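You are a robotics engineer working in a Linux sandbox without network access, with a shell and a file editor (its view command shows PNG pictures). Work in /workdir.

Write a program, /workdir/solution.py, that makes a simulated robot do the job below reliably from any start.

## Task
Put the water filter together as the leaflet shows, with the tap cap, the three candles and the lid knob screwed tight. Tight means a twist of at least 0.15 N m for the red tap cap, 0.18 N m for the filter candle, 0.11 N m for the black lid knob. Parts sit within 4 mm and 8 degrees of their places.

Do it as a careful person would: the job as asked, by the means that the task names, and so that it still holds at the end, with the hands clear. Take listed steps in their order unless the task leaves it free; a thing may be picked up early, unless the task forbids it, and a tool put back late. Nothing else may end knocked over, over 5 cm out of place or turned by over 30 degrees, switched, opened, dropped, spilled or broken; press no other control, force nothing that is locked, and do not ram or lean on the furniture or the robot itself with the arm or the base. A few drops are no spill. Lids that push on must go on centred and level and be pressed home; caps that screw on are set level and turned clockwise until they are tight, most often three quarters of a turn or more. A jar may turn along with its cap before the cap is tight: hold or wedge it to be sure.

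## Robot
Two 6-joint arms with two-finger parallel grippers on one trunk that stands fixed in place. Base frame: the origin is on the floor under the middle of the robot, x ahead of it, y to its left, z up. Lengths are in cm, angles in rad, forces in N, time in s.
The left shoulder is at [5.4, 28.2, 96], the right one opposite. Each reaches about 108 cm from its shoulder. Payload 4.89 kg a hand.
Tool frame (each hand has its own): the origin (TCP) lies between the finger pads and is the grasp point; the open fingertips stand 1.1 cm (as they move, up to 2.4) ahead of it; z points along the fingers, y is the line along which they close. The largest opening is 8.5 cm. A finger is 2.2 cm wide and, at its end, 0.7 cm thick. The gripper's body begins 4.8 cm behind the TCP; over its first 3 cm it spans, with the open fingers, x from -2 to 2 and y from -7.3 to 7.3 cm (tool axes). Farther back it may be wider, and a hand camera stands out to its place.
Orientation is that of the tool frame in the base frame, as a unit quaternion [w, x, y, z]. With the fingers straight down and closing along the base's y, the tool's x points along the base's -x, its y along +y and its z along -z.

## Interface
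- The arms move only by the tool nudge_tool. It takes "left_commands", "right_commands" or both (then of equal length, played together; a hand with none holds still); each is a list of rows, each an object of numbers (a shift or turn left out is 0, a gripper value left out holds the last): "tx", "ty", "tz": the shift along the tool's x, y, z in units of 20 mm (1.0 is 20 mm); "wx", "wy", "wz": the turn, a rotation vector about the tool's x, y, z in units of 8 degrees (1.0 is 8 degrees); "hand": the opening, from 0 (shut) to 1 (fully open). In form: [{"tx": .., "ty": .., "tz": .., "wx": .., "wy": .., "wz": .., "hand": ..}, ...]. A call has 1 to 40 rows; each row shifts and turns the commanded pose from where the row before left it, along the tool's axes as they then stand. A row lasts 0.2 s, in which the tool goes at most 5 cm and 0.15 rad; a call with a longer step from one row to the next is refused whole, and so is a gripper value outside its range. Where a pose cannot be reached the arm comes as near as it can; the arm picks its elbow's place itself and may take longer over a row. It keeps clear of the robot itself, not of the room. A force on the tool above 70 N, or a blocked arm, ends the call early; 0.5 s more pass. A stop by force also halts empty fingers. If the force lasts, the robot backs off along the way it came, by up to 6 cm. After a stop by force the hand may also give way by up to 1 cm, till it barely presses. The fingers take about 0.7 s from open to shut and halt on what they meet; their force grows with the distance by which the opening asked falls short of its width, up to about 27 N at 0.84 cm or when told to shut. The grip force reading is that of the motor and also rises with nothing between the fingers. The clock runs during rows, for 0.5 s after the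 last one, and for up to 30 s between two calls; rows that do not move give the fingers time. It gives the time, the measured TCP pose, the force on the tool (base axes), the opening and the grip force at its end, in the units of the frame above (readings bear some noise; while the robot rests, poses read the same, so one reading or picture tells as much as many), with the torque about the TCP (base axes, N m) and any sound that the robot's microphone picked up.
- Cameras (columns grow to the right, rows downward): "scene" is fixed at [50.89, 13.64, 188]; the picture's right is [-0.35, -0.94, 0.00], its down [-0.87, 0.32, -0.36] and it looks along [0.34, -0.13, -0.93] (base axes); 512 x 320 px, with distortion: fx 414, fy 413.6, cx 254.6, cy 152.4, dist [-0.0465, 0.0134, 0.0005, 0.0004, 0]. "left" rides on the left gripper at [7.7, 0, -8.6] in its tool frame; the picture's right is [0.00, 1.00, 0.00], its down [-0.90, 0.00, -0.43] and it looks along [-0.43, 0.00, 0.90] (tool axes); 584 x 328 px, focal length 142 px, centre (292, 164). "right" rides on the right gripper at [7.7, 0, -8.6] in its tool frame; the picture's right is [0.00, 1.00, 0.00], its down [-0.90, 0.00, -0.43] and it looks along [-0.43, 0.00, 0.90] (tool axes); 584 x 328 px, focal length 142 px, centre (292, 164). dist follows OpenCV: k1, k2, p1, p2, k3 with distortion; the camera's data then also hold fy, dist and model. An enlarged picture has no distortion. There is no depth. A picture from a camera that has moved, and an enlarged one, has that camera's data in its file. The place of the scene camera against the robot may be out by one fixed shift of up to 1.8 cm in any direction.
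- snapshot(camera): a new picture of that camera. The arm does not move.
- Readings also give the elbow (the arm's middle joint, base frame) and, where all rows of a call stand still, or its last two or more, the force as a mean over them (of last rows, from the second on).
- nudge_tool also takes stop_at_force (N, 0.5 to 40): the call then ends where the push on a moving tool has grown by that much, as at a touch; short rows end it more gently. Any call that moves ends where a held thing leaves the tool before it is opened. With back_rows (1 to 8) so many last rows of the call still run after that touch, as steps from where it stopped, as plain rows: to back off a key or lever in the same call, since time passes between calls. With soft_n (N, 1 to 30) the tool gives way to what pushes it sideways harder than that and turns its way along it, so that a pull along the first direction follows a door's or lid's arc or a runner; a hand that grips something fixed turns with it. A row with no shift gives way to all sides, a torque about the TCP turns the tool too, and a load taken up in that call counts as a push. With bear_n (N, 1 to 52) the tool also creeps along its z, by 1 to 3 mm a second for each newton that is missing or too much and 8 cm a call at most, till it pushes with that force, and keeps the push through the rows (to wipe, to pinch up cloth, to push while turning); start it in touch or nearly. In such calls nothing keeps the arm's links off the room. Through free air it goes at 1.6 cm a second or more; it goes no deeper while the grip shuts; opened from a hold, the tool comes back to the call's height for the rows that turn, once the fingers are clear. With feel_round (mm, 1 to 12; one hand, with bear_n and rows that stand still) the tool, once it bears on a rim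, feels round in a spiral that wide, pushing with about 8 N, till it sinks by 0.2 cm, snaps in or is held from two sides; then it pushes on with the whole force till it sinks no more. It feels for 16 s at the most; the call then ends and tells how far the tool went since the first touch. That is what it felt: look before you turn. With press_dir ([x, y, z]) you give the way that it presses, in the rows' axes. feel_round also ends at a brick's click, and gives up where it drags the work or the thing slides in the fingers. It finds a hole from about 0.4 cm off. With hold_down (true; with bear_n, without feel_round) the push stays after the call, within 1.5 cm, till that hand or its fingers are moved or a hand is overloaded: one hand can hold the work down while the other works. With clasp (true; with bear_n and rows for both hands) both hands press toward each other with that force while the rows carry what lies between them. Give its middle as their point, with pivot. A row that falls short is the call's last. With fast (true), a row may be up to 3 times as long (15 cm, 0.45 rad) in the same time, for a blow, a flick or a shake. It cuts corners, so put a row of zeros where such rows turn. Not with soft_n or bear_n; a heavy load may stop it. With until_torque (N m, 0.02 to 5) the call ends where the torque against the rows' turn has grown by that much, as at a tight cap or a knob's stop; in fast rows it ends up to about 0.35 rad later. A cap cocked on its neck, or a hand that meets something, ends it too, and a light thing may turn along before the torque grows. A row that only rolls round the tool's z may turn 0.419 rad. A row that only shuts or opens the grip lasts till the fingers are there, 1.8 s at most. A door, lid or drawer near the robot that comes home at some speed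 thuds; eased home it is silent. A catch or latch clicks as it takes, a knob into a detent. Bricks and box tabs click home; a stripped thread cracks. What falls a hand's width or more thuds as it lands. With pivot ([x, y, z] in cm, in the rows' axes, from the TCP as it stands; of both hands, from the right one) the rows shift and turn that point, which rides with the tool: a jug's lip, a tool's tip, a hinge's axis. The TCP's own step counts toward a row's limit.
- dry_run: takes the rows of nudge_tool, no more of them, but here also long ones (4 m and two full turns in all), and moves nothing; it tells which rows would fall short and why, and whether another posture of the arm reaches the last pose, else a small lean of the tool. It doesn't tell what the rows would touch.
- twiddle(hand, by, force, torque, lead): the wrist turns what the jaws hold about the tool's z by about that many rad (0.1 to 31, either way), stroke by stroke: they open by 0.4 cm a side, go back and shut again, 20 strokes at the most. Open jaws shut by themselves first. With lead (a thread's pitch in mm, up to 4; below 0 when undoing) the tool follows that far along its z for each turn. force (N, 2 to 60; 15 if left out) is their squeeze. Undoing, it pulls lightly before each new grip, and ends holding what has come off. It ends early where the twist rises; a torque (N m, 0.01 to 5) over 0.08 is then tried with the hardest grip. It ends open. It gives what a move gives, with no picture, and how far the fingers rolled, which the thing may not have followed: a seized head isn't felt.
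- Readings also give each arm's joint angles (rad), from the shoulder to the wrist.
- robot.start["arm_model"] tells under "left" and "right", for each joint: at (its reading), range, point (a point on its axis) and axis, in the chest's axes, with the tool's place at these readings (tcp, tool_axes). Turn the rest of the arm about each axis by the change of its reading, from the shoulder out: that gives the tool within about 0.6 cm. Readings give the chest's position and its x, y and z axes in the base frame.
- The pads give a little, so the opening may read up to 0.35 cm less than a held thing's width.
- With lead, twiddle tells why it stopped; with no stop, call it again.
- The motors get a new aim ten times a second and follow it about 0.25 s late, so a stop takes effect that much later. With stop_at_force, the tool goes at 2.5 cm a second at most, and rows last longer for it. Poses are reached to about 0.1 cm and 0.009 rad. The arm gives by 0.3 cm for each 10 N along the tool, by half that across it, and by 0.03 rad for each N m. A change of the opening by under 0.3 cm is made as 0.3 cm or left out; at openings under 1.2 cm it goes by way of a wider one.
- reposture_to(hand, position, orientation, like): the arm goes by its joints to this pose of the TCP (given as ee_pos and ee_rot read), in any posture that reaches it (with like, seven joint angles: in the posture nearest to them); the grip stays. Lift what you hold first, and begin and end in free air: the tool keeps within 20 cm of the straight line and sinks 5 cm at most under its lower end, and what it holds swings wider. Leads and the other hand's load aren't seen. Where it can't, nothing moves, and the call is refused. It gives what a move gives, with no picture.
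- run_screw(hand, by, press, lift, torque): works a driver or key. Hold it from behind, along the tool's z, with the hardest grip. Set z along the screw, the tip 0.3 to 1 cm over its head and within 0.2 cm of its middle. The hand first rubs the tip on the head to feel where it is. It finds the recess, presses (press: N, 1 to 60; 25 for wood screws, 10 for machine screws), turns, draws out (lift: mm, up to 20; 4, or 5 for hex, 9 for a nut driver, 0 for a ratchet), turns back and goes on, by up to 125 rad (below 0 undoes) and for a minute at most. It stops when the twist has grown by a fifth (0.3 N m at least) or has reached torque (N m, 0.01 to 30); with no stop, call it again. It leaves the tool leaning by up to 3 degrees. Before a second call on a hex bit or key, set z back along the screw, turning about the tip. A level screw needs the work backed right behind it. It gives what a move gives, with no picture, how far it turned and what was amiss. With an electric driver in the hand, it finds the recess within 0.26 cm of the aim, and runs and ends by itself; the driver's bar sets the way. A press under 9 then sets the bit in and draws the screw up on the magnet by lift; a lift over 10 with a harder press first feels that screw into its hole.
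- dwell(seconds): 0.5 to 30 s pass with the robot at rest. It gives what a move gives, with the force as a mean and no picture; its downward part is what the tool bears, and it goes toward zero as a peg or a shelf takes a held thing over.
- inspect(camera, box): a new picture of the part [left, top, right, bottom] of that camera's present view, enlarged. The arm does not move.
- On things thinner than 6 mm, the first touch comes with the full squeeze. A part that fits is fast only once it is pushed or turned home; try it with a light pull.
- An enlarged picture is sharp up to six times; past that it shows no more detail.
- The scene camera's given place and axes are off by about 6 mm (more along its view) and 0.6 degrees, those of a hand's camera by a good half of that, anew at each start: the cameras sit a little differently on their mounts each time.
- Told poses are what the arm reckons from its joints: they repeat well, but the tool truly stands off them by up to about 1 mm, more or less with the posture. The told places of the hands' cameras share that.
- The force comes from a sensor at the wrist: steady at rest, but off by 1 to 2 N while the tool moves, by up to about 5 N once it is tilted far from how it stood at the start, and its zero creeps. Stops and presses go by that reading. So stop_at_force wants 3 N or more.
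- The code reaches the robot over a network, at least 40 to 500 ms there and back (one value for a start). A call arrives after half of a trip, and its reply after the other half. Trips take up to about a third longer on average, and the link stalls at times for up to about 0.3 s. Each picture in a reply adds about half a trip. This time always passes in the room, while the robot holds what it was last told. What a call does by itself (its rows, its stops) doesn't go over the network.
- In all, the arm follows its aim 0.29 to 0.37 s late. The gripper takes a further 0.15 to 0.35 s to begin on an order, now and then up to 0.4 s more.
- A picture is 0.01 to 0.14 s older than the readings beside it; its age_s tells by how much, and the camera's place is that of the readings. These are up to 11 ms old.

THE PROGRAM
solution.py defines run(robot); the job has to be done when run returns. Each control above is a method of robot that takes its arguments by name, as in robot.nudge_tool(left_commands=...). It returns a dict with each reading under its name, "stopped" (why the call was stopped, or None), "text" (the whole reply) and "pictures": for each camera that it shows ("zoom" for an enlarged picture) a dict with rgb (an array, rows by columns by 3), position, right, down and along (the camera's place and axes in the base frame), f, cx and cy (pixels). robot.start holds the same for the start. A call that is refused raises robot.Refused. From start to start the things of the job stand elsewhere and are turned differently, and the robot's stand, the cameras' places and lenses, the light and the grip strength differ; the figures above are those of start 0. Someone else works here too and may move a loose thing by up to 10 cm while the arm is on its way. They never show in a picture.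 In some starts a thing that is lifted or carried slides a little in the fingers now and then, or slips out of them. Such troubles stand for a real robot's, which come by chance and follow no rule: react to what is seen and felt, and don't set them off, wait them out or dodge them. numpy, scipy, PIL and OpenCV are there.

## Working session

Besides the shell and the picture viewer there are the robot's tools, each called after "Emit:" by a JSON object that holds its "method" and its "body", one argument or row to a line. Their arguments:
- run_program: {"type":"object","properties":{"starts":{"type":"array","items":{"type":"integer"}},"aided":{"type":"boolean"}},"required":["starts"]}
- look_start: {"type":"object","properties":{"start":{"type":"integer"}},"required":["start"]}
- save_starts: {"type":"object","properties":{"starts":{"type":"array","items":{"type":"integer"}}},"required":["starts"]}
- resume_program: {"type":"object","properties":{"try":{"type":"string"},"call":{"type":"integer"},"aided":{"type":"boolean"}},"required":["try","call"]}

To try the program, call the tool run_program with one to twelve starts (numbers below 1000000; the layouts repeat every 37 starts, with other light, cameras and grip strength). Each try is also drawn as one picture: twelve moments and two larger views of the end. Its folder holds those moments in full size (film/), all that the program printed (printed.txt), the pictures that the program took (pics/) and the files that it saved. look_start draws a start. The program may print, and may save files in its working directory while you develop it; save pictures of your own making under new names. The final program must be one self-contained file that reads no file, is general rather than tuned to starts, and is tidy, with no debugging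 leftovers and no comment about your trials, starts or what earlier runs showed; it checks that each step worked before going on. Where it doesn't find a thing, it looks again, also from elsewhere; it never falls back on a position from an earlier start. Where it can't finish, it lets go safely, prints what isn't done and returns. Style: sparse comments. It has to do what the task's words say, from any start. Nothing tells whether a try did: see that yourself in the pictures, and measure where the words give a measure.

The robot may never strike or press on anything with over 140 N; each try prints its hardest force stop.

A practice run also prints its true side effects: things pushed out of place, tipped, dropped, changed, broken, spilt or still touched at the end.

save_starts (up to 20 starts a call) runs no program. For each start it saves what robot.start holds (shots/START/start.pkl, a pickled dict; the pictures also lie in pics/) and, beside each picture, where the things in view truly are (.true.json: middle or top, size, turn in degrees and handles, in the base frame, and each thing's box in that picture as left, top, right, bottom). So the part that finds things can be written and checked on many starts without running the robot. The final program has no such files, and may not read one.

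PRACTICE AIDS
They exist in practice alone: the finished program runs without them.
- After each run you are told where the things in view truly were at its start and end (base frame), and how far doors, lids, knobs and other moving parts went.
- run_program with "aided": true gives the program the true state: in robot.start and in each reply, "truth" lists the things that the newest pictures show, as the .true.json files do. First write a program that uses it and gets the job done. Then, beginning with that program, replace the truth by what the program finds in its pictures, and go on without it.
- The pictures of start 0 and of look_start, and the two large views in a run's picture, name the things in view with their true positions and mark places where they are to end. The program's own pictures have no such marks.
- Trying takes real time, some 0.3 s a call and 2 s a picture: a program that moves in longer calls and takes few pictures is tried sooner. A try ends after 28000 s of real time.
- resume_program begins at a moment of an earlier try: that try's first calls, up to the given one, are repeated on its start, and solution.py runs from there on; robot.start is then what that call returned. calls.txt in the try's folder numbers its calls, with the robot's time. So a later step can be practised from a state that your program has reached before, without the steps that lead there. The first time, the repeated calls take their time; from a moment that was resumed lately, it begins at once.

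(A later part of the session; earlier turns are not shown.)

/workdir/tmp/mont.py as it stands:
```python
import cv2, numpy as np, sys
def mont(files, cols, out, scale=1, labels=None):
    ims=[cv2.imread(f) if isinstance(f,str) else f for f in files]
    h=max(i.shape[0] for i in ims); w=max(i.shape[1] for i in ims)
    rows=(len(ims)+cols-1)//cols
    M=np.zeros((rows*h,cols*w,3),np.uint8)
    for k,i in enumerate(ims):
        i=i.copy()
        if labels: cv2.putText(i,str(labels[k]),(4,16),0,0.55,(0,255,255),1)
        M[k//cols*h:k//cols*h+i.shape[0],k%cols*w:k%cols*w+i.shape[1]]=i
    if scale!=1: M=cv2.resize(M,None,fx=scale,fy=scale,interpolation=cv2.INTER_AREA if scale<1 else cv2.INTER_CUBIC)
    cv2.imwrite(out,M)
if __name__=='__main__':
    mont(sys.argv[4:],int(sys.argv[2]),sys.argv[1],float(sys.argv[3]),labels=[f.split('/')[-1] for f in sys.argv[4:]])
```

Emit:
{"method": "run_program", "body": {
  "starts": [148,150,151,154,155,156,158,160,162,163,165,166]
}}

```text
start 148: the program ran to its end; ended at 1550 s after 674 calls; force stops 0; side effects: none; picture: runs/051_start148/film.png
truly, at the start (base frame, cm): steel lower tank middle [85.5, -2.3, 80.2], turned -93.0 degrees; orange valve pin middle [68.8, -12.5, 75.7], turned -77.0 degrees; mineral cartridge middle [70.5, -31.2, 77.4], turned -113.0 degrees; candle plate middle [93.1, 17.5, 75.6], turned -85.0 degrees; black washer middle [105.7, 37.7, 75.5], turned -69.0 degrees; black washer middle [99.6, 35.4, 75.5], turned -69.0 degrees; black washer middle [93.5, 33.1, 75.5], turned -69.0 degrees; yellow sealing ring middle [73.3, 41.2, 74.4], turned -98.0 degrees; clear upper tank middle [75.5, -43.8, 79.0], turned -91.0 degrees; blue sieve middle [95.6, -20.2, 74.9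], turned -90.0 degrees; steel lid middle [70.0, 17.1, 76.1], turned -87.0 degrees; red tap cap middle [66.9, -21.1, 75.5], turned -102.0 degrees; filter candle middle [73.8, -15.4, 77.6], turned -83.0 degrees; filter candle middle [82.9, -22.4, 77.6], turned -122.0 degrees; filter candle middle [75.5, -23.9, 77.6], turned -96.0 degrees; black lid knob middle [80.1, -32.7, 75.2], turned -90.0 degrees
truly, at the end (base frame, cm): steel lower tank middle [85.3, -2.3, 80.2], turned -93.0 degrees; orange valve pin middle [75.9, -1.7, 80.3], turned -59.0 degrees; mineral cartridge middle [87.9, -2.4, 80.8], turned -74.0 degrees; candle plate middle [87.9, -2.4, 87.3], turned -95.0 degrees; black washer middle [85.7, -5.7, 87.2], turned -180.0 degrees; black washer middle [86.3, 1.2, 87.2], turned -134.0 degrees; black washer middle [91.9, -2.7, 87.2], turned -87.0 degrees; yellow sealing ring middle [87.8, -2.4, 87.4], turned 160.0 degrees; clear upper tank middle [87.8, -2.4, 92.9], turned -124.0 degrees; blue sieve middle [87.8, -2.5, 97.4], turned -85.0 degrees; steel lid middle [87.7, -2.6, 99.7], turned -100.0 degrees; red tap cap middle [75.9, -1.7, 81.0], turned -88.0 degrees; filter candle middle [91.9, -2.8, 91.1], turned -38.0 degrees; filter candle middle [85.6, -5.7, 91.1], turned -77.0 degrees; filter candle middle [86.3, 1.2, 91.1], turned -42.0 degrees; black lid knob middle [87.7, -2.6, 101.7], turned -22.0 degrees
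   [225 nudge_tool] heard: thud | stopped in row 15 (left hand): the held thing left the tool; the commanded pose is now the measured one
Setback: stopped in row 15 (left hand): the held thing left the tool; the commanded pose is now the measured one.
The filter is put together.
real 2348 cpu 58

start 150: the program ran to its end; ended at 1399 s after 671 calls; force stops 0; side effects: none; picture: runs/051_start150/film.png
truly, at the start (base frame, cm): steel lower tank middle [83.3, -3.4, 80.2], turned -90.0 degrees; orange valve pin middle [62.9, -4.2, 75.7], turned -56.0 degrees; mineral cartridge middle [64.8, -24.1, 77.4], turned -66.0 degrees; candle plate middle [93.7, 18.5, 75.6], turned -100.0 degrees; black washer middle [103.7, 36.8, 75.5], turned -76.0 degrees; black washer middle [97.3, 35.3, 75.5], turned -76.0 degrees; black washer middle [91.0, 33.8, 75.5], turned -76.0 degrees; yellow sealing ring middle [75.9, 41.9, 74.4], turned -109.0 degrees; clear upper tank middle [71.4, -42.5, 79.0], turned -102.0 degrees; blue sieve middle [94.6, -23.4, 74.9], turned -91.0 degrees; steel lid middle [71.9, 15.4, 76.1], turned -92.0 degrees; red tap cap middle [66.8, -16.8, 75.5], turned -78.0 degrees; filter candle middle [81.9, -15.3, 77.6], turned -80.0 degrees; filter candle middle [77.4, -22.1, 77.6], turned -119.0 degrees; filter candle middle [74.5, -28.4, 77.6], turned -105.0 degrees; black lid knob middle [94.0, -37.2, 75.2], turned -61.0 degrees
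truly, at the end (base frame, cm): steel lower tank middle [83.4, -3.6, 80.2], turned -94.0 degrees; orange valve pin middle [74.0, -2.9, 80.3], turned -61.0 degrees; mineral cartridge middle [86.0, -3.7, 80.8], turned -57.0 degrees; candle plate middle [86.0, -3.8, 87.3], turned -97.0 degrees; black washer middle [84.4, -0.2, 87.2], turned -164.0 degrees; black washer middle [83.6, -7.0, 87.2], turned 164.0 degrees; black washer middle [90.0, -4.2, 87.2], turned -102.0 degrees; yellow sealing ring middle [85.9, -3.8, 87.4], turned 149.0 degrees; clear upper tank middle [86.0, -3.9, 92.9], turned -112.0 degrees; blue sieve middle [86.0, -3.8, 97.4], turned -90.0 degrees; steel lid middle [85.9, -3.8, 99.7], turned -111.0 degrees; red tap cap middle [74.0, -2.9, 81.0], turned -30.0 degrees; filter candle middle [83.6, -7.0, 91.1], turned -83.0 degrees; filter candle middle [84.4, -0.1, 91.1], turned -74.0 degrees; filter candle middle [90.0, -4.2, 91.1], turned -101.0 degrees; black lid knob middle [85.9, -3.8, 101.7], turned 23.0 degrees
   [587 nudge_tool] stopped in row 6 (right hand): the held thing left the tool; the commanded pose is now the measured one
Setback: the knob has slipped out of the fingers.
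The filter is put together.
real 2212 cpu 63

start 151: the program ran to its end; ended at 1660 s after 787 calls; force stops 0; side effects: none; picture: runs/051_start151/film.png
truly, at the start (base frame, cm): steel lower tank middle [82.1, -3.1, 80.2], turned -94.0 degrees; orange valve pin middle [72.3, -14.8, 75.7], turned -70.0 degrees; mineral cartridge middle [71.7, -26.9, 77.4], turned -105.0 degrees; candle plate middle [89.9, 18.6, 75.6], turned -85.0 degrees; black washer middle [109.6, 34.5, 75.5], turned -82.0 degrees; black washer middle [103.1, 33.5, 75.5], turned -82.0 degrees; black washer middle [96.7, 32.6, 75.5], turned -82.0 degrees; yellow sealing ring middle [74.6, 39.7, 74.4], turned -81.0 degrees; clear upper tank middle [83.0, -48.2, 79.0], turned -78.0 degrees; blue sieve middle [91.9, -21.6, 74.9], turned -92.0 degrees; steel lid middle [69.7, 17.9, 76.1], turned -90.0 degrees; red tap cap middle [62.7, -10.4, 75.5], turned -95.0 degrees; filter candle middle [80.0, -16.4, 77.6], turned -74.0 degrees; filter candle middle [80.2, -24.1, 77.6], turned -76.0 degrees; filter candle middle [83.7, -33.5, 77.6], turned -107.0 degrees; black lid knob middle [94.2, -35.2, 75.2], turned -80.0 degrees
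truly, at the end (base frame, cm): steel lower tank middle [81.8, -3.2, 80.2], turned -95.0 degrees; orange valve pin middle [72.5, -2.4, 80.3], turned -59.0 degrees; mineral cartridge middle [84.3, -3.3, 80.8], turned -84.0 degrees; candle plate middle [84.5, -3.4, 87.3], turned -96.0 degrees; black washer middle [82.8, 0.3, 87.2], turned -32.0 degrees; black washer middle [82.1, -6.6, 87.2], turned -55.0 degrees; black washer middle [88.5, -3.8, 87.2], turned -95.0 degrees; yellow sealing ring middle [84.4, -3.4, 87.4], turned -174.0 degrees; clear upper tank middle [84.4, -3.4, 92.9], turned -66.0 degrees; blue sieve middle [84.4, -3.4, 97.4], turned -82.0 degrees; steel lid middle [84.4, -3.5, 99.7], turned -103.0 degrees; red tap cap middle [72.5, -2.3, 81.0], turned -108.0 degrees; filter candle middle [88.5, -3.8, 91.1], turned -58.0 degrees; filter candle middle [82.8, 0.3, 91.1], turned -26.0 degrees; filter candle middle [82.1, -6.6, 91.1], turned -13.0 degrees; black lid knob middle [84.4, -3.5, 101.7], turned -9.0 degrees
   [145 nudge_tool] heard: thud | stopped in row 8 (right hand): the held thing left the tool; the commanded pose is now the measured one
Setback: stopped in row 8 (right hand): the held thing left the tool; the commanded pose is now the measured one.
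   [201 nudge_tool] stopped in row 7 (left hand): the held thing left the tool; the commanded pose is now the measured one
Setback: stopped in row 7 (left hand): the held thing left the tool; the commanded pose is now the measured one.
Setback: the fingers did not close on the washer.
   [217 nudge_tool] stopped in row 4 (left hand): the held thing left the tool; the commanded pose is now the measured one
Setback: the fingers did not close on the washer.
   [239 nudge_tool] heard: thud
Setback: cannot reach the washer.
Setback: the washer does not go down its stud.
Setback: the fingers did not close on the ring.
   [598 nudge_tool] stopped in row 4 (left hand): the held thing left the tool; the commanded pose is now the measured one
Setback: stopped in row 4 (left hand): the held thing left the tool; the commanded pose is now the measured one.
   [617 nudge_tool] stopped in row 6 (left hand): the held thing left the tool; the commanded pose is now the measured one
Setback: the ring has slipped out of the fingers.
The filter is put together.
real 2448 cpu 127

start 154: the program ran to its end; ended at 1347 s after 653 calls; force stops 0; side effects: none; picture: runs/051_start154/film.png
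truly, at the start (base frame, cm): steel lower tank middle [82.4, -3.2, 80.2], turned -88.0 degrees; orange valve pin middle [74.5, -18.0, 75.7], turned -119.0 degrees; mineral cartridge middle [65.0, -27.4, 77.4], turned -92.0 degrees; candle plate middle [91.1, 17.6, 75.6], turned -95.0 degrees; black washer middle [97.3, 32.4, 75.5], turned -88.0 degrees; black washer middle [90.8, 32.2, 75.5], turned -88.0 degrees; black washer middle [84.3, 31.9, 75.5], turned -88.0 degrees; yellow sealing ring middle [70.8, 38.7, 74.4], turned -85.0 degrees; clear upper tank middle [70.6, -44.2, 79.0], turned -71.0 degrees; blue sieve middle [96.7, -23.6, 74.9], turned -88.0 degrees; steel lid middle [70.9, 15.6, 76.1], turned -87.0 degrees; red tap cap middle [62.5, -13.2, 75.5], turned -80.0 degrees; filter candle middle [82.6, -15.0, 77.6], turned -93.0 degrees; filter candle middle [74.8, -25.2, 77.6], turned -93.0 degrees; filter candle middle [81.5, -30.7, 77.6], turned -80.0 degrees; black lid knob middle [94.3, -38.9, 75.2], turned -62.0 degrees
truly, at the end (base frame, cm): steel lower tank middle [82.1, -3.1, 80.2], turned -92.0 degrees; orange valve pin middle [72.7, -2.9, 80.3], turned -149.0 degrees; mineral cartridge middle [84.7, -3.1, 80.8], turned -77.0 degrees; candle plate middle [84.7, -3.1, 87.3], turned -92.0 degrees; black washer middle [82.9, 0.4, 87.2], turned -147.0 degrees; black washer middle [82.6, -6.6, 87.2], turned 168.0 degrees; black washer middle [88.7, -3.3, 87.2], turned -98.0 degrees; yellow sealing ring middle [84.6, -3.1, 87.4], turned 175.0 degrees; clear upper tank middle [84.6, -3.2, 92.9], turned -70.0 degrees; blue sieve middle [84.6, -3.2, 97.4], turned -74.0 degrees; steel lid middle [84.5, -3.2, 99.7], turned -97.0 degrees; red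 tap cap middle [72.7, -2.8, 81.0], turned -169.0 degrees; filter candle middle [82.6, -6.5, 91.1], turned -89.0 degrees; filter candle middle [88.7, -3.3, 91.1], turned -43.0 degrees; filter candle middle [82.9, 0.4, 91.1], turned -22.0 degrees; black lid knob middle [84.5, -3.2, 101.7], turned 13.0 degrees
The filter is put together.
real 2174 cpu 44

start 155: the program ran to its end; ended at 1509 s after 648 calls; force stops 0; side effects: none; picture: runs/051_start155/film.png
truly, at the start (base frame, cm): steel lower tank middle [85.3, -3.0, 80.2], turned -96.0 degrees; orange valve pin middle [71.7, -14.5, 75.7], turned -98.0 degrees; mineral cartridge middle [65.2, -26.4, 77.4], turned -124.0 degrees; candle plate middle [94.6, 17.8, 75.6], turned -98.0 degrees; black washer middle [107.7, 32.2, 75.5], turned -105.0 degrees; black washer middle [101.4, 33.9, 75.5], turned -105.0 degrees; black washer middle [95.1, 35.5, 75.5], turned -105.0 degrees; yellow sealing ring middle [74.5, 38.6, 74.4], turned -109.0 degrees; clear upper tank middle [81.4, -48.5, 79.0], turned -98.0 degrees; blue sieve middle [96.5, -24.3, 74.9], turned -92.0 degrees; steel lid middle [69.6, 17.6, 76.1], turned -89.0 degrees; red tap cap middle [70.8, -5.9, 75.5], turned -90.0 degrees; filter candle middle [77.6, -15.9, 77.6], turned -88.0 degrees; filter candle middle [73.5, -25.2, 77.6], turned -82.0 degrees; filter candle middle [82.1, -32.4, 77.6], turned -88.0 degrees; black lid knob middle [87.9, -36.0, 75.2], turned -67.0 degrees
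truly, at the end (base frame, cm): steel lower tank middle [85.0, -3.2, 80.2], turned -98.0 degrees; orange valve pin middle [75.6, -1.9, 80.3], turned -89.0 degrees; mineral cartridge middle [87.6, -3.5, 80.8], turned -111.0 degrees; candle plate middle [87.6, -3.6, 87.3], turned -97.0 degrees; black washer middle [86.0, 0.1, 87.2], turned -155.0 degrees; black washer middle [85.2, -6.8, 87.2], turned -180.0 degrees; black washer middle [91.5, -4.1, 87.2], turned -96.0 degrees; yellow sealing ring middle [87.5, -3.5, 87.4], turned 151.0 degrees; clear upper tank middle [87.6, -3.6, 92.9], turned -116.0 degrees; blue sieve middle [87.5, -3.6, 97.4], turned -68.0 degrees; steel lid middle [87.5, -3.7, 99.7], turned -100.0 degrees; red tap cap middle [75.7, -1.9, 81.0], turned -110.0 degrees; filter candle middle [86.0, 0.1, 91.1], turned -43.0 degrees; filter candle middle [91.6, -4.0, 91.1], turned -31.0 degrees; filter candle middle [85.2, -6.8, 91.1], turned -24.0 degrees; black lid knob middle [87.5, -3.7, 101.7], turned 5.0 degrees
The filter is put together.
real 2356 cpu 44

start 156: the program ran to its end; ended at 1383 s after 653 calls; force stops 0; side effects: none; picture: runs/051_start156/film.png
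truly, at the start (base frame, cm): steel lower tank middle [86.2, -3.3, 80.2], turned -88.0 degrees; mineral cartridge middle [68.1, -24.0, 77.4], turned -89.0 degrees; candle plate middle [100.0, 17.1, 75.6], turned -64.0 degrees; black washer middle [99.9, 33.8, 75.5], turned -90.0 degrees; black washer middle [93.4, 33.7, 75.5], turned -90.0 degrees; black washer middle [86.9, 33.7, 75.5], turned -90.0 degrees; yellow sealing ring middle [73.8, 38.3, 74.4], turned -94.0 degrees; clear upper tank middle [77.2, -42.4, 79.0], turned -84.0 degrees; blue sieve middle [93.6, -22.2, 74.9], turned -96.0 degrees; steel lid middle [78.2, 15.6, 76.1], turned -100.0 degrees; red tap cap middle [69.8, -16.2, 75.5], turned -118.0 degrees; filter candle middle [68.3, -4.7, 77.6], turned -102.0 degrees; filter candle middle [80.3, -17.7, 77.6], turned -85.0 degrees; filter candle middle [72.3, -30.3, 77.6], turned -94.0 degrees; black lid knob middle [90.7, -36.2, 75.2], turned -123.0 degrees
truly, at the end (base frame, cm): steel lower tank middle [86.2, -3.4, 80.2], turned -89.0 degrees; mineral cartridge middle [88.8, -3.3, 80.8], turned -78.0 degrees; candle plate middle [88.8, -3.3, 87.3], turned -90.0 degrees; black washer middle [86.8, 0.1, 87.2], turned -148.0 degrees; black washer middle [86.8, -6.8, 87.2], turned 180.0 degrees; black washer middle [92.8, -3.3, 87.2], turned -97.0 degrees; yellow sealing ring middle [88.7, -3.3, 87.4], turned 167.0 degrees; clear upper tank middle [88.8, -3.3, 92.9], turned -96.0 degrees; blue sieve middle [88.7, -3.3, 97.4], turned -91.0 degrees; steel lid middle [88.7, -3.2, 99.7], turned -126.0 degrees; red tap cap middle [76.8, -3.6, 81.0], turned -144.0 degrees; filter candle middle [92.8, -3.3, 91.1], turned -70.0 degrees; filter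 candle middle [86.8, -6.8, 91.1], turned -39.0 degrees; filter candle middle [86.8, 0.1, 91.1], turned -21.0 degrees; black lid knob middle [88.7, -3.2, 101.7], turned -57.0 degrees
The filter is put together.
real 2192 cpu 44

start 158: the program ran to its end; ended at 1609 s after 651 calls; force stops 0; side effects: none; picture: runs/051_start158/film.png
truly, at the start (base frame, cm): steel lower tank middle [81.4, -2.0, 80.2], turned -93.0 degrees; orange valve pin middle [62.9, -9.2, 75.7], turned -91.0 degrees; mineral cartridge middle [65.6, -22.1, 77.4], turned -62.0 degrees; candle plate middle [92.4, 18.1, 75.6], turned -109.0 degrees; black washer middle [97.9, 36.3, 75.5], turned -77.0 degrees; black washer middle [91.6, 34.8, 75.5], turned -77.0 degrees; black washer middle [85.2, 33.3, 75.5], turned -77.0 degrees; yellow sealing ring middle [71.7, 40.9, 74.4], turned -89.0 degrees; clear upper tank middle [71.3, -45.4, 79.0], turned -106.0 degrees; blue sieve middle [95.3, -24.2, 74.9], turned -91.0 degrees; steel lid middle [69.7, 17.0, 76.1], turned -99.0 degrees; red tap cap middle [65.4, -3.9, 75.5], turned -67.0 degrees; filter candle middle [75.8, -15.8, 77.6], turned -109.0 degrees; filter candle middle [79.2, -23.7, 77.6], turned -114.0 degrees; filter candle middle [72.6, -21.8, 77.6], turned -91.0 degrees; black lid knob middle [87.2, -39.7, 75.2], turned -86.0 degrees
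truly, at the end (base frame, cm): steel lower tank middle [81.1, -2.1, 80.2], turned -97.0 degrees; orange valve pin middle [71.8, -1.0, 80.3], turned -91.0 degrees; mineral cartridge middle [83.7, -2.3, 80.8], turned -53.0 degrees; candle plate middle [83.8, -2.4, 87.3], turned -97.0 degrees; black washer middle [82.2, 1.4, 87.2], turned -158.0 degrees; black washer middle [81.3, -5.5, 87.2], turned -63.0 degrees; black washer middle [87.7, -2.9, 87.2], turned -99.0 degrees; yellow sealing ring middle [83.7, -2.3, 87.4], turned 169.0 degrees; clear upper tank middle [83.6, -2.4, 92.9], turned -93.0 degrees; blue sieve middle [83.5, -2.4, 97.4], turned -80.0 degrees; steel lid middle [83.6, -2.5, 99.7], turned -125.0 degrees; red tap cap middle [71.8, -1.0, 81.0], turned -81.0 degrees; filter candle middle [82.2, 1.3, 91.1], turned -63.0 degrees; filter candle middle [81.3, -5.5, 91.1], turned -59.0 degrees; filter candle middle [87.7, -2.9, 91.1], turned -44.0 degrees; black lid knob middle [83.6, -2.5, 101.7], turned -14.0 degrees
The filter is put together.
real 2469 cpu 44

start 160: the program ran to its end; ended at 1433 s after 666 calls; force stops 0; side effects: none; picture: runs/051_start160/film.png
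truly, at the start (base frame, cm): steel lower tank middle [83.2, -3.1, 80.2], turned -96.0 degrees; orange valve pin middle [66.3, 1.3, 75.7], turned -83.0 degrees; mineral cartridge middle [71.1, -27.5, 77.4], turned -106.0 degrees; candle plate middle [93.4, 19.0, 75.6], turned -82.0 degrees; black washer middle [100.0, 34.3, 75.5], turned -105.0 degrees; black washer middle [93.7, 36.0, 75.5], turned -105.0 degrees; black washer middle [87.4, 37.7, 75.5], turned -105.0 degrees; yellow sealing ring middle [73.6, 39.7, 74.4], turned -92.0 degrees; clear upper tank middle [69.8, -42.3, 79.0], turned -104.0 degrees; blue sieve middle [95.8, -23.6, 74.9], turned -98.0 degrees; steel lid middle [70.6, 15.8, 76.1], turned -90.0 degrees; red tap cap middle [68.7, -16.4, 75.5], turned -96.0 degrees; filter candle middle [77.3, -16.7, 77.6], turned -100.0 degrees; filter candle middle [78.0, -23.3, 77.6], turned -86.0 degrees; filter candle middle [82.5, -31.1, 77.6], turned -83.0 degrees; black lid knob middle [83.2, -40.7, 75.2], turned -104.0 degrees
truly, at the end (base frame, cm): steel lower tank middle [83.0, -3.2, 80.2], turned -96.0 degrees; orange valve pin middle [73.6, -2.2, 80.3], turned -91.0 degrees; mineral cartridge middle [85.5, -3.5, 80.8], turned -96.0 degrees; candle plate middle [85.6, -3.4, 87.3], turned -98.0 degrees; black washer middle [84.1, 0.2, 87.2], turned -158.0 degrees; black washer middle [83.1, -6.6, 87.2], turned 167.0 degrees; black washer middle [89.6, -4.0, 87.2], turned -98.0 degrees; yellow sealing ring middle [85.5, -3.4, 87.4], turned 167.0 degrees; clear upper tank middle [85.5, -3.4, 92.9], turned -105.0 degrees; blue sieve middle [85.5, -3.5, 97.4], turned -84.0 degrees; steel lid middle [85.4, -3.5, 99.7], turned -107.0 degrees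; red tap cap middle [73.6, -2.2, 81.0], turned -87.0 degrees; filter candle middle [89.6, -4.0, 91.1], turned -95.0 degrees; filter candle middle [84.1, 0.3, 91.1], turned -32.0 degrees; filter candle middle [83.1, -6.6, 91.1], turned -28.0 degrees; black lid knob middle [85.4, -3.5, 101.7], turned -22.0 degrees
Setback: the cartridge is not where it was.
The filter is put together.
real 2242 cpu 58

start 162: the program ran to its end; ended at 1386 s after 669 calls; force stops 0; side effects: none; picture: runs/051_start162/film.png
truly, at the start (base frame, cm): steel lower tank middle [86.5, -1.7, 80.2], turned -89.0 degrees; orange valve pin middle [61.6, -4.4, 75.7], turned -79.0 degrees; mineral cartridge middle [66.9, -28.6, 77.4], turned -96.0 degrees; candle plate middle [94.0, 19.2, 75.6], turned -100.0 degrees; black washer middle [102.8, 35.3, 75.5], turned -85.0 degrees; black washer middle [96.3, 34.7, 75.5], turned -85.0 degrees; black washer middle [89.9, 34.1, 75.5], turned -85.0 degrees; yellow sealing ring middle [72.5, 38.1, 74.4], turned -76.0 degrees; clear upper tank middle [73.3, -47.0, 79.0], turned -120.0 degrees; blue sieve middle [91.5, -23.3, 74.9], turned -86.0 degrees; steel lid middle [74.3, 17.7, 76.1], turned -87.0 degrees; red tap cap middle [68.2, -5.1, 75.5], turned -109.0 degrees; filter candle middle [79.0, -14.2, 77.6], turned -122.0 degrees; filter candle middle [78.8, -22.4, 77.6], turned -118.0 degrees; filter candle middle [78.8, -31.0, 77.6], turned -85.0 degrees; black lid knob middle [95.6, -36.5, 75.2], turned -96.0 degrees
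truly, at the end (base frame, cm): steel lower tank middle [76.3, -1.5, 80.2], turned -88.0 degrees; orange valve pin middle [66.9, -1.8, 80.3], turned -79.0 degrees; mineral cartridge middle [78.9, -1.4, 80.8], turned -75.0 degrees; candle plate middle [78.9, -1.5, 87.3], turned -89.0 degrees; black washer middle [76.9, 1.9, 87.2], turned -145.0 degrees; black washer middle [77.1, -5.0, 87.2], turned 151.0 degrees; black washer middle [82.9, -1.4, 87.2], turned -87.0 degrees; yellow sealing ring middle [78.9, -1.4, 87.4], turned -106.0 degrees; clear upper tank middle [79.0, -1.6, 92.9], turned -85.0 degrees; blue sieve middle [78.9, -1.5, 97.4], turned -72.0 degrees; steel lid middle [78.8, -1.4, 99.7], turned -102.0 degrees; red tap cap middle [66.9, -1.8, 81.0], turned -168.0 degrees; filter candle middle [77.0, -5.0, 91.1], turned -117.0 degrees; filter candle middle [76.9, 2.0, 91.1], turned -64.0 degrees; filter candle middle [82.9, -1.4, 91.1], turned -34.0 degrees; black lid knob middle [78.8, -1.4, 101.7], turned -23.0 degrees
The filter is put together.
real 2112 cpu 45

start 163: the program ran to its end; ended at 1346 s after 651 calls; force stops 0; side effects: none; picture: runs/051_start163/film.png
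truly, at the start (base frame, cm): steel lower tank middle [83.0, -2.6, 80.2], turned -87.0 degrees; orange valve pin middle [69.8, -3.3, 75.7], turned -99.0 degrees; mineral cartridge middle [65.9, -22.5, 77.4], turned -54.0 degrees; candle plate middle [95.2, 18.0, 75.6], turned -82.0 degrees; black washer middle [100.6, 38.9, 75.5], turned -71.0 degrees; black washer middle [94.5, 36.7, 75.5], turned -71.0 degrees; black washer middle [88.3, 34.5, 75.5], turned -71.0 degrees; yellow sealing ring middle [71.6, 36.9, 74.4], turned -104.0 degrees; clear upper tank middle [77.5, -46.0, 79.0], turned -103.0 degrees; blue sieve middle [94.0, -23.6, 74.9], turned -86.0 degrees; steel lid middle [76.1, 17.5, 76.1], turned -86.0 degrees; red tap cap middle [81.0, -27.9, 75.5], turned -109.0 degrees; filter candle middle [74.1, -17.3, 77.6], turned -108.0 degrees; filter candle middle [81.8, -21.3, 77.6], turned -67.0 degrees; filter candle middle [75.2, -27.4, 77.6], turned -103.0 degrees; black lid knob middle [93.9, -40.4, 75.2], turned -78.0 degrees
truly, at the end (base frame, cm): steel lower tank middle [82.8, -2.5, 80.2], turned -89.0 degrees; orange valve pin middle [73.3, -2.8, 80.3], turned -89.0 degrees; mineral cartridge middle [85.4, -2.5, 80.8], turned -42.0 degrees; candle plate middle [85.4, -2.5, 87.3], turned -91.0 degrees; black washer middle [83.5, 1.0, 87.2], turned -148.0 degrees; black washer middle [83.4, -6.0, 87.2], turned 168.0 degrees; black washer middle [89.4, -2.5, 87.2], turned -98.0 degrees; yellow sealing ring middle [85.3, -2.5, 87.4], turned 159.0 degrees; clear upper tank middle [85.4, -2.5, 92.9], turned -112.0 degrees; blue sieve middle [85.3, -2.4, 97.4], turned -72.0 degrees; steel lid middle [85.2, -2.3, 99.7], turned -97.0 degrees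; red tap cap middle [73.4, -2.7, 81.0], turned 101.0 degrees; filter candle middle [89.4, -2.5, 91.1], turned -65.0 degrees; filter candle middle [83.4, -5.9, 91.1], turned -25.0 degrees; filter candle middle [83.5, 1.0, 91.1], turned -40.0 degrees; black lid knob middle [85.2, -2.3, 101.7], turned -2.0 degrees
The filter is put together.
real 2135 cpu 45

start 165: the program ran to its end; ended at 1559 s after 686 calls; force stops 0; side effects: none; picture: runs/051_start165/film.png
truly, at the start (base frame, cm): steel lower tank middle [81.1, -1.8, 80.2], turned -88.0 degrees; orange valve pin middle [64.5, -8.7, 75.7], turned -59.0 degrees; mineral cartridge middle [68.9, -22.5, 77.4], turned -124.0 degrees; candle plate middle [92.0, 18.1, 75.6], turned -86.0 degrees; black washer middle [102.4, 39.0, 75.5], turned -65.0 degrees; black washer middle [96.5, 36.3, 75.5], turned -65.0 degrees; black washer middle [90.6, 33.5, 75.5], turned -65.0 degrees; yellow sealing ring middle [71.7, 40.8, 74.4], turned -74.0 degrees; clear upper tank middle [75.6, -45.8, 79.0], turned -65.0 degrees; blue sieve middle [93.0, -22.3, 74.9], turned -101.0 degrees; steel lid middle [69.4, 17.4, 76.1], turned -87.0 degrees; red tap cap middle [65.2, -15.5, 75.5], turned -126.0 degrees; filter candle middle [79.5, -15.3, 77.6], turned -110.0 degrees; filter candle middle [77.0, -22.7, 77.6], turned -69.0 degrees; filter candle middle [75.0, -30.6, 77.6], turned -104.0 degrees; black lid knob middle [100.5, -37.6, 75.2], turned -59.0 degrees
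truly, at the end (base frame, cm): steel lower tank middle [80.9, -2.0, 80.2], turned -91.0 degrees; orange valve pin middle [71.5, -2.0, 80.3], turned -58.0 degrees; mineral cartridge middle [83.4, -1.9, 80.8], turned -113.0 degrees; candle plate middle [83.5, -2.0, 87.3], turned -91.0 degrees; black washer middle [81.6, 1.6, 87.2], turned -151.0 degrees; black washer middle [81.4, -5.5, 87.2], turned 155.0 degrees; black washer middle [87.5, -2.1, 87.2], turned -90.0 degrees; yellow sealing ring middle [83.4, -2.1, 87.4], turned -164.0 degrees; clear upper tank middle [83.5, -2.1, 92.9], turned -54.0 degrees; blue sieve middle [83.4, -2.0, 97.4], turned -89.0 degrees; steel lid middle [83.4, -1.9, 99.7], turned -111.0 degrees; red tap cap middle [71.5, -1.9, 81.0], turned -123.0 degrees; filter candle middle [81.4, -5.4, 91.1], turned -119.0 degrees; filter candle middle [81.6, 1.5, 91.1], turned -9.0 degrees; filter candle middle [87.5, -2.1, 91.1], turned -19.0 degrees; black lid knob middle [83.4, -1.9, 101.7], turned 1.0 degrees
The filter is put together.
real 2414 cpu 44

start 166: the program ran to its end; ended at 1627 s after 698 calls; force stops 0; side effects: none; picture: runs/051_start166/film.png
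truly, at the start (base frame, cm): steel lower tank middle [81.3, -2.8, 80.2], turned -87.0 degrees; orange valve pin middle [69.2, -18.7, 75.7], turned -112.0 degrees; mineral cartridge middle [72.2, -24.5, 77.4], turned -65.0 degrees; candle plate middle [96.3, 18.4, 75.6], turned -96.0 degrees; black washer middle [101.9, 34.1, 75.5], turned -94.0 degrees; black washer middle [95.4, 34.6, 75.5], turned -94.0 degrees; black washer middle [89.0, 35.0, 75.5], turned -94.0 degrees; yellow sealing ring middle [72.8, 36.7, 74.4], turned -102.0 degrees; clear upper tank middle [73.7, -45.0, 79.0], turned -105.0 degrees; blue sieve middle [94.6, -22.4, 74.9], turned -89.0 degrees; steel lid middle [69.1, 16.9, 76.1], turned -95.0 degrees; red tap cap middle [64.6, -14.2, 75.5], turned -101.0 degrees; filter candle middle [76.4, -15.0, 77.6], turned -80.0 degrees; filter candle middle [82.2, -18.6, 77.6], turned -109.0 degrees; filter candle middle [78.9, -26.7, 77.6], turned -101.0 degrees; black lid knob middle [98.7, -37.4, 75.2], turned -76.0 degrees
truly, at the end (base frame, cm): steel lower tank middle [81.1, -2.9, 80.2], turned -88.0 degrees; orange valve pin middle [71.7, -3.3, 80.3], turned -70.0 degrees; mineral cartridge middle [83.7, -2.8, 80.8], turned -50.0 degrees; candle plate middle [83.8, -2.8, 87.3], turned -90.0 degrees; black washer middle [81.8, 0.7, 87.2], turned -149.0 degrees; black washer middle [81.8, -6.2, 87.2], turned 158.0 degrees; black washer middle [87.8, -2.8, 87.2], turned -88.0 degrees; yellow sealing ring middle [83.7, -2.8, 87.4], turned 170.0 degrees; clear upper tank middle [83.8, -2.9, 92.9], turned -95.0 degrees; blue sieve middle [83.7, -2.8, 97.4], turned -75.0 degrees; steel lid middle [83.6, -2.8, 99.7], turned -104.0 degrees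; red tap cap middle [71.8, -3.3, 81.0], turned -100.0 degrees; filter candle middle [87.8, -2.8, 91.1], turned -36.0 degrees; filter candle middle [81.8, 0.7, 91.1], turned -86.0 degrees; filter candle middle [81.8, -6.3, 91.1], turned -51.0 degrees; black lid knob middle [83.6, -2.8, 101.7], turned -2.0 degrees
   [350 nudge_tool] stopped in row 4 (right hand): the held thing left the tool; the commanded pose is now the measured one
Setback: stopped in row 4 (right hand): the held thing left the tool; the commanded pose is now the measured one.
Setback: the fingers do not stand round the ring.
The filter is put together.
real 2406 cpu 71
```

```bash
cd /workdir && grep -v "around\|stroke" runs/051_start151/log.txt | awk '/== step 4/,/== step 7/' | cut -c1-210 | head -120
```

```text
== step 4 washer call 182 t 360
184 measure plate [84.66 -3.37 85.7 ] lean 0.0 0.78 1.00 [-0.01  0.02 -0.  ]
185 measure stud [88.66 -3.34 87.  ] lean 0.0 0.67 1.00 [-0.    0.02  0.  ]
185 plan washer 4.31 [ 9. -1. 15.] 0
188 measure washer [96.69 32.55 75.3 ] lean 0.0 0.79 1.00 [-0.6  -0.29 -0.  ]
191 measure washer [96.66 32.53 75.3 ] lean 0.0 0.77 1.00 [-0.03 -0.02 -0.  ]
192 width 2.83 9.2
194 load washer [96.63 32.52 76.75] lean 0.3 0.75 0.82 [-0.01 -0.02  0.02]
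196 load washer [88.62 -3.35 90.92] lean 0.3 0.78 0.82 [-0.02 -0.    0.03]
198 measure stud [88.57 -3.37 87.  ] lean 0.0 0.70 0.98 [-0.08 -0.03  0.  ]
200 over [-0.04 -0.    2.26]
>>    [201 nudge_tool] stopped in row 7 (left hand): the held thing left the tool; the commanded pose is now the measured one
>> Setback: stopped in row 7 (left hand): the held thing left the tool; the commanded pose is now the measured one.
204 onseat washer [88.51 -3.28 87.15] lean 0.0 0.79 0.86 [-0.06  0.09  0.15]
205 settle 0 0.7526347
206 measure washer [88.68 -3.34 86.93] lean 0.0 0.77 0.66 [ 0.11  0.04 -0.07]
206 seated washer [ 0.11  0.04 -0.07] 0.00
== step 5 washer call 206 t 391
208 measure plate [84.65 -3.33 85.7 ] lean 0.0 0.79 1.00 [-0.01  0.03 -0.  ]
209 measure stud [82.69 -6.8  87.  ] lean 0.0 0.85 1.00 [ 0.06 -0.01  0.  ]
209 plan washer 6.38 [  9. -94.  20.] 0
212 measure washer [103.07  33.45  75.3 ] lean 0.0 0.75 1.00 [-0.79 -0.39 -0.  ]
215 measure washer [103.1   33.43  75.3 ] lean 0.0 0.73 1.00 [ 0.02 -0.02 -0.  ]
216 width 2.52 1.5
>> Setback: the fingers did not close on the washer.
>>    [217 nudge_tool] stopped in row 4 (left hand): the held thing left the tool; the commanded pose is now the measured one
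220 sightings washer [(0.58, array([104.82,  33.97,  74.25]), 0), (0.5, array([88.25, -2.48, 88.6 ]), 90), (0.47, array([ 98.4 , -14.62,  75.6 ]), 90), (0.46, array([77.39, -2.02, 75.6 ]), 90), (0.41, array([59
224 examine washer [103.31  33.41  75.07] lean 1.2 0.72 [103.3   33.41  75.32]
224 examine2 washer [103.31  33.41  75.07] lean 1.2
226 measure plate [84.68 -3.32 85.7 ] lean 0.0 0.80 1.00 [0.03 0.01 0.  ]
227 measure stud [82.72 -6.8  87.  ] lean 0.0 0.82 1.00 [-0.01 -0.01  0.  ]
227 plan washer 8.29 [   9. -104.   40.] 0
230 measure washer [109.28  34.34  75.3 ] lean 0.0 0.73 1.00 [-1.17 -0.5  -0.  ]
233 measure washer [109.03  34.37  75.3 ] lean 0.0 0.67 1.00 [-0.25  0.04 -0.  ]
234 width 2.48 2.3
>> Setback: the fingers did not close on the washer.
238 sightings washer [(np.float64(0.58), array([88.3 , -2.34, 88.6 ]), 90), (0.55, array([ 98.23, -14.03,  75.6 ]), 90), (0.51, array([89.09, -3.43, 87.25]), 0), (0.44, array([59.21, -6.97, 75.6 ]), 90), (0.36,
>>    [239 nudge_tool] heard: thud
242 examine washer [ 95.07 -16.47  75.64] lean 95.7 0.26 [ 95.2  -16.26  75.62]
242 examine2 washer [ 95.07 -16.47  75.64] lean 95.7
246 examine washer [58.27 -4.82 72.74] lean 87.1 0.32 [58.52 -4.81 72.75]
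246 examine2 washer [58.27 -4.82 72.74] lean 87.1
250 examine washer [75.26  0.25 78.12] lean 18.2 0.13 [75.31  0.19 78.36]
250 examine2 washer [75.26  0.25 78.12] lean 18.2
254 examine washer [108.48  -9.28  75.05] lean 105.7 0.52 [108.5   -9.04  74.98]
254 examine2 washer [108.48  -9.28  75.05] lean 105.7
256 measure plate [84.64 -3.34 85.7 ] lean 0.0 0.81 1.00 [-0.04 -0.02 -0.  ]
257 measure stud [82.68 -6.81 87.  ] lean 0.0 0.87 1.00 [0.   0.01 0.  ]
257 plan washer 6.55 [ 9. 36. 15.] 0
259 measure washer [103.47  33.46  75.07] lean 1.2 0.78 1.00 [0.16 0.05 0.  ]
262 measure washer [103.49  33.43  75.07] lean 1.2 0.71 1.00 [ 0.02 -0.02  0.  ]
263 width 2.83 10.0
265 load washer [103.23  33.4   76.83] lean 0.3 0.79 0.82 [ 0.21 -0.02 -0.27]
267 load washer [82.45 -6.95 91.2 ] lean 0.3 0.79 0.83 [ 0.19 -0.01 -0.26]
269 measure stud [82.65 -6.88 87.  ] lean 0.0 0.57 1.00 [-0.04 -0.07  0.  ]
271 over [0.01 0.01 2.28]
272 down 3 [0.08 0.04 1.63]
275 settle 0 1.1141498
276 measure washer [82.72 -6.77 86.94] lean 0.0 0.82 0.67 [ 0.08  0.11 -0.06]
276 seated washer [ 0.08  0.11 -0.06] 0.00
== step 6 washer call 276 t 538
276 tip washer [108.5   -9.04  74.98] 105.73 -93.03 35.00 True inf False 0.00
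>> Setback: cannot reach the washer.
280 sightings washer [(0.71, array([75.37, 24.31, 74.25]), 0), (0.68, array([75.39, 24.32, 74.25]), 0), (0.58, array([89.1 , -3.44, 87.25]), 0), (0.57, array([ 98.22, -14.05,  75.6 ]), 90), (0.52, array([83.12,
284 examine washer [74.9  24.18 74.48] lean 27.5 0.76 [74.97 24.26 74.7 ]
284 examine2 washer [74.9  24.18 74.48] lean 27.5
286 measure plate [84.61 -3.34 85.7 ] lean 0.0 0.79 1.00 [-0.03  0.   -0.  ]
287 measure stud [82.55  0.1  87.  ] lean 0.0 0.72 1.00 [-0.02 -0.    0.  ]
287 plan washer 13.42 [-124.  -60.   10.] 0
290 measure washer [74.93 24.23 74.48] lean 27.5 0.82 0.97 [0.03 0.05 0.  ]
294 measure washer [74.89 24.01 74.48] lean 27.5 0.58 0.96 [-0.04 -0.22  0.  ]
295 width 2.79 9.9
297 load washer [74.99 24.36 76.03] lean 27.9 0.85 0.82 [ 0.21 -0.02 -0.32]
300 load washer [82.43  0.43 91.31] lean 0.8 0.80 0.82 [ 0.26 -0.01 -0.33]
302 measure stud [82.63  0.18 87.  ] lean 0.0 0.44 0.85 [0.09 0.08 0.  ]
304 over [-0.06 -0.07  2.28]
305 down 3 [0.   0.03 1.68]
308 settle 0 -0.2601602
314 settle 5 -0.3130269
320 settle 10 -0.28189433
>> Setback: the washer does not go down its stud.
323 onseat washer [83.22  0.04 87.  ] lean 0.0 0.46 0.84 [ 0.59 -0.14  0.  ]
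324 settle 0 -0.15425944
328 settle 5 1.2881241
329 measure washer [82.56  0.25 86.92] lean 0.0 0.70 0.65 [-0.07  0.07 -0.08]
329 seated washer [-0.07  0.07 -0.08] 0.00
== step 7 candle call 329 t 635
```

```bash
cd /workdir && for r in 151 166; do echo "#### $r"; grep -v "around\|stroke" runs/051_start$r/log.txt | awk '/== step 10/,/== step 11/' | cut -c1-190; done; grep -h "settle" runs/051*/log.txt | awk '{print $3, $4}' | sort -k2 -n | head -5; grep -h "twist" runs/051*/log.txt | awk '{print $3,$4}' | sort -k1,1 -k2,2n | awk '{a[$1]=a[$1]" "$2} END{for(k in a) print k a[k]}'
```

```text
#### 151
== step 10 ring call 565 t 1196
568 measure plate [84.55 -3.41 85.7 ] lean 0.0 0.78 0.81 [ 0.3  -0.03  0.  ]
568 plan ring 5.63 [  9. -92.   0.] -1
571 measure ring [74.67 39.6  74.  ] lean 0.0 0.95 0.84 [-0.26 -0.17  0.  ]
575 measure ring [74.63 39.58 74.  ] lean 0.0 0.93 0.73 [-0.04 -0.02  0.  ]
576 width 0.00 22.1
>> Setback: the fingers did not close on the ring.
581 sightings ring [(0.97, array([74.98, 38.97, 74.44]), 0), (0.97, array([74.95, 38.97, 74.44]), 0), (0.18, array([84.64, -2.87, 87.44]), 0), (0.16, array([69.36, 17.86, 75.74]), 0), (np.fl
585 examine ring [74.85 38.94 73.84] lean 1.0 0.94 [74.84 38.94 74.28]
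585 examine2 ring [74.85 38.94 73.84] lean 1.0
587 measure plate [84.56 -3.44 85.7 ] lean 0.0 0.77 0.81 [ 0.02 -0.03 -0.  ]
587 plan ring 5.68 [ -1. -92.   0.] -1
590 measure ring [74.88 38.99 73.84] lean 1.0 0.96 0.84 [0.03 0.05 0.  ]
594 measure ring [74.86 39.02 73.84] lean 1.0 0.91 0.73 [-0.03  0.03  0.  ]
595 width 0.81 26.3
597 load ring [74.67 39.01 75.38] lean 0.9 0.89 0.65 [ 0.12 -0.05 -0.05]
>>    [598 nudge_tool] stopped in row 4 (left hand): the held thing left the tool; the commanded pose is now the measured one
>> Setback: stopped in row 4 (left hand): the held thing left the tool; the commanded pose is now the measured one.
603 sightings ring [(0.98, array([75.01, 38.71, 74.44]), 0), (0.97, array([74.98, 38.7 , 74.44]), 0), (0.18, array([84.63, -2.87, 87.44]), 0), (0.16, array([69.36, 17.87, 75.74]), 0), (np.fl
607 examine ring [74.9  38.74 73.83] lean 1.1 0.94 [74.9  38.74 74.27]
607 examine2 ring [74.9  38.74 73.83] lean 1.1
609 measure plate [84.57 -3.46 85.7 ] lean 0.0 0.78 0.81 [ 0.01 -0.02 -0.  ]
609 plan ring 5.89 [-2. 88.  0.] 1
611 measure ring [75.04 38.69 73.83] lean 1.1 0.96 0.83 [ 0.14 -0.04  0.  ]
615 measure ring [74.98 38.68 73.83] lean 1.1 0.89 0.73 [-0.06 -0.01  0.  ]
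616 width 0.75 26.6
>>    [617 nudge_tool] stopped in row 6 (left hand): the held thing left the tool; the commanded pose is now the measured one
>> Setback: the ring has slipped out of the fingers.
622 sightings ring [(0.98, array([74.56, 38.79, 74.44]), 0), (0.97, array([74.57, 38.77, 74.44]), 0), (0.18, array([84.64, -2.88, 87.44]), 0), (np.float64(0.15), array([85.39, -4.04, 87.44])
626 examine ring [74.44 38.8  73.83] lean 1.1 0.93 [74.43 38.8  74.27]
626 examine2 ring [74.44 38.8  73.83] lean 1.1
628 measure plate [84.56 -3.44 85.7 ] lean 0.0 0.76 0.81 [-0.01  0.02  0.  ]
628 plan ring 5.36 [ -1. -92.   0.] -1
630 measure ring [74.46 38.83 73.83] lean 1.1 0.95 0.84 [0.02 0.02 0.  ]
634 measure ring [74.42 38.84 73.83] lean 1.1 0.89 0.74 [-0.04  0.01  0.  ]
635 width 0.72 27.0
637 load ring [74.3  38.81 75.44] lean 0.5 0.90 0.65 [ 0.08 -0.05 -0.15]
639 load ring [84.62 -3.61 96.07] lean 0.4 0.86 0.65 [ 0.01 -0.01  0.04]
641 measure plate [84.61 -3.39 85.7 ] lean 0.0 0.78 0.48 [0.05 0.06 0.  ]
643 over [0.05 0.1  2.12]
644 down 4 [-0.   -0.01  1.19]
647 measure ring [84.62 -3.37 87.06] lean 1.6 0.96 0.50 [0.01 0.03 0.06]
647 seated ring [0.01 0.02 0.06] 1.64
== step 11 upper tank call 647 t 1354
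#### 166
== step 10 ring call 519 t 1203
522 measure plate [83.91 -2.79 85.7 ] lean 0.0 0.72 0.79 [0.43 0.01 0.  ]
522 plan ring 6.21 [  7. -81.   0.] -1
525 measure ring [72.94 36.7  74.  ] lean 0.0 0.94 0.80 [-0.06  0.06  0.  ]
529 measure ring [73.03 36.74 74.  ] lean 0.0 0.08 0.72 [0.09 0.04 0.  ]
>> Setback: the fingers do not stand round the ring.
533 sightings ring [(0.96, array([76.01, 36.1 , 74.44]), 0), (0.95, array([76.  , 36.08, 74.44]), 0), (0.17, array([83.67, -2.26, 87.44]), 0), (np.float64(0.14), array([83.4 , -2.36, 87.44])
537 examine ring [76.01 36.11 74.  ] lean 0.0 0.96 [76.01 36.11 74.44]
537 examine2 ring [76.01 36.11 74.  ] lean 0.0
539 measure plate [83.92 -2.79 85.7 ] lean 0.0 0.75 0.82 [0.01 0.01 0.  ]
539 plan ring 6.21 [  6. -81.   0.] -1
542 measure ring [75.94 36.11 74.  ] lean 0.0 0.94 0.82 [-0.06 -0.    0.  ]
546 measure ring [75.93 36.12 74.  ] lean 0.0 0.90 0.72 [-0.02  0.01  0.  ]
547 width 0.79 28.7
549 load ring [75.9  36.12 75.48] lean 0.2 0.87 0.65 [ 0.04 -0.02 -0.03]
551 load ring [83.88 -2.86 96.14] lean 0.3 0.89 0.65 [-0.   -0.01  0.  ]
553 measure plate [83.96 -2.77 85.7 ] lean 0.0 0.76 0.47 [0.04 0.01 0.  ]
555 over [-0.05  0.04  2.04]
556 down 4 [ 0.02 -0.03  1.49]
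559 measure ring [83.82 -2.76 86.96] lean 0.9 0.94 0.46 [-0.15  0.05 -0.04]
559 seated ring [-0.14  0.01 -0.04] 0.91
== step 11 upper tank call 559 t 1286
5 -0.3130269
10 -0.28189433
0 -0.2601602
0 -0.15425944
0 0.4153744
cap -0.01 -0.00 0.09 0.15 0.16 0.17 0.18 0.19 0.22 0.23 0.24 0.26 0.26 0.27 0.27 0.29 0.31 0.32 0.35
candle 0.13 0.18 0.19 0.20 0.20 0.20 0.20 0.23 0.23 0.23 0.23 0.24 0.25 0.25 0.25 0.26 0.28 0.28 0.29 0.30 0.30 0.31 0.31 0.32 0.33 0.33 0.33 0.33 0.34 0.34 0.35 0.35 0.35 0.36 0.36 0.38 0.38 0.38 0.39 0.39 0.40 0.40 0.46
knob 0.11 0.18 0.19 0.20 0.25 0.28 0.28 0.29 0.33 0.35 0.38 0.40 0.41
```

```bash
cd /workdir && grep calibrate runs/051*/log.txt | cut -c1-150; grep -h "width" runs/051_start151/log.txt | tr '\n' ';'; echo; R=runs/051_start151; python3 tmp/mont.py tmp/m.png 3 1 $R/v191_*.jpg $R/v215_*.jpg $R/v233_*.jpg $R/v194_*.jpg $R/v262_*.jpg $R/v265_*.jpg $R/v575_*.jpg $R/v594_*.jpg $R/v597_*.jpg
```

```text
runs/051_start148/log.txt:19 calibrate plate [0.44 0.05 0.1 ] [92.99 17.56 73.94] [0.85 0.81 0.84 0.85]
runs/051_start148/log.txt:28 calibrate sieve [-0.38  0.07  0.11] [ 95.66 -20.25  74.1 ] [0.89 0.82 0.9  0.9 ]
runs/051_start150/log.txt:19 calibrate plate [-0.13  0.11 -0.07] [93.84 18.49 74.13] [0.86 0.83 0.88 0.84]
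runs/051_start150/log.txt:28 calibrate sieve [0.46 0.37 0.32] [ 94.63 -23.43  74.07] [0.89 0.84 0.91 0.91]
runs/051_start151/log.txt:19 calibrate plate [0.44 0.   0.21] [90.04 18.49 74.41] [0.84 0.62 0.83 0.85]
runs/051_start151/log.txt:28 calibrate sieve [ 0.03  0.14 -0.21] [ 91.97 -21.63  74.02] [0.93 0.87 0.93 0.94]
runs/051_start154/log.txt:19 calibrate plate [ 0.16 -0.48 -0.2 ] [90.95 17.55 73.99] [0.82 0.78 0.82 0.82]
runs/051_start154/log.txt:28 calibrate sieve [-0.18 -0.35  0.09] [ 96.61 -23.63  73.77] [0.94 0.91 0.93 0.95]
runs/051_start155/log.txt:19 calibrate plate [ 0.44 -0.07  0.21] [94.49 17.8  73.94] [0.86 0.8  0.78 0.79]
runs/051_start155/log.txt:28 calibrate sieve [-0.27  0.06  0.82] [ 96.49 -24.33  74.11] [0.92 0.87 0.93 0.94]
runs/051_start156/log.txt:19 calibrate plate [-0.23 -0.22 -0.33] [100.02  16.89  74.09] [0.88 0.83 0.84 0.86]
runs/051_start156/log.txt:28 calibrate sieve [ 0.31  0.25 -0.38] [ 93.55 -22.13  74.01] [0.9  0.85 0.91 0.91]
runs/051_start158/log.txt:19 calibrate plate [ 0.09 -0.17  0.12] [92.28 18.03 73.99] [0.85 0.81 0.84 0.84]
runs/051_start158/log.txt:28 calibrate sieve [-0.03 -0.17 -0.01] [ 95.32 -24.37  74.09] [0.91 0.86 0.92 0.93]
runs/051_start160/log.txt:19 calibrate plate [ 0.58 -0.26 -0.25] [93.52 18.87 74.  ] [0.87 0.85 0.86 0.88]
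runs/051_start160/log.txt:28 calibrate sieve [-0.26  0.19  0.08] [ 95.73 -23.45  73.98] [0.92 0.85 0.93 0.92]
runs/051_start162/log.txt:19 calibrate plate [-0.36  0.02  0.6 ] [93.89 19.35 74.04] [0.84 0.82 0.83 0.83]
runs/051_start162/log.txt:28 calibrate sieve [0.03 0.5  0.13] [ 91.46 -23.28  74.02] [0.91 0.86 0.92 0.92]
runs/051_start163/log.txt:19 calibrate plate [-0.19 -0.02  0.04] [95.21 18.12 73.99] [0.87 0.79 0.85 0.82]
runs/051_start163/log.txt:28 calibrate sieve [-0.27 -0.18  0.24] [ 93.97 -23.57  73.88] [0.91 0.89 0.92 0.92]
runs/051_start165/log.txt:19 calibrate plate [-0.03  0.14 -0.06] [91.84 18.   73.94] [0.84 0.79 0.84 0.83]
runs/051_start165/log.txt:28 calibrate sieve [ 0.22  0.16 -0.13] [ 92.92 -22.29  73.9 ] [0.93 0.89 0.93 0.93]
runs/051_start166/log.txt:19 calibrate plate [-0.29  0.24  0.72] [96.49 18.35 73.91] [0.86 0.79 0.84 0.83]
runs/051_start166/log.txt:28 calibrate sieve [ 0.53  0.15 -0.47] [ 94.67 -22.4   74.03] [0.89 0.84 0.89 0.9 ]
42 width 1.20 26.8;62 width 3.04 27.0;141 width 4.49 26.6;167 width 0.52 24.9;192 width 2.83 9.2;216 width 2.52 1.5;234 width 2.48 2.3;263 width 2.83 10.0;295 width 2.79 9.9;340 width 3.60 26.9;422 width 3.52 26.8;499 width 3.60 26.7;576 width 0.00 22.1;595 width 0.81 26.3;616 width 0.75 26.6;635 width 0.72 27.0;657 width 0.36 23.3;678 width 1.60 26.8;699 width 2.56 26.4;724 width 3.08 26.6;
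```

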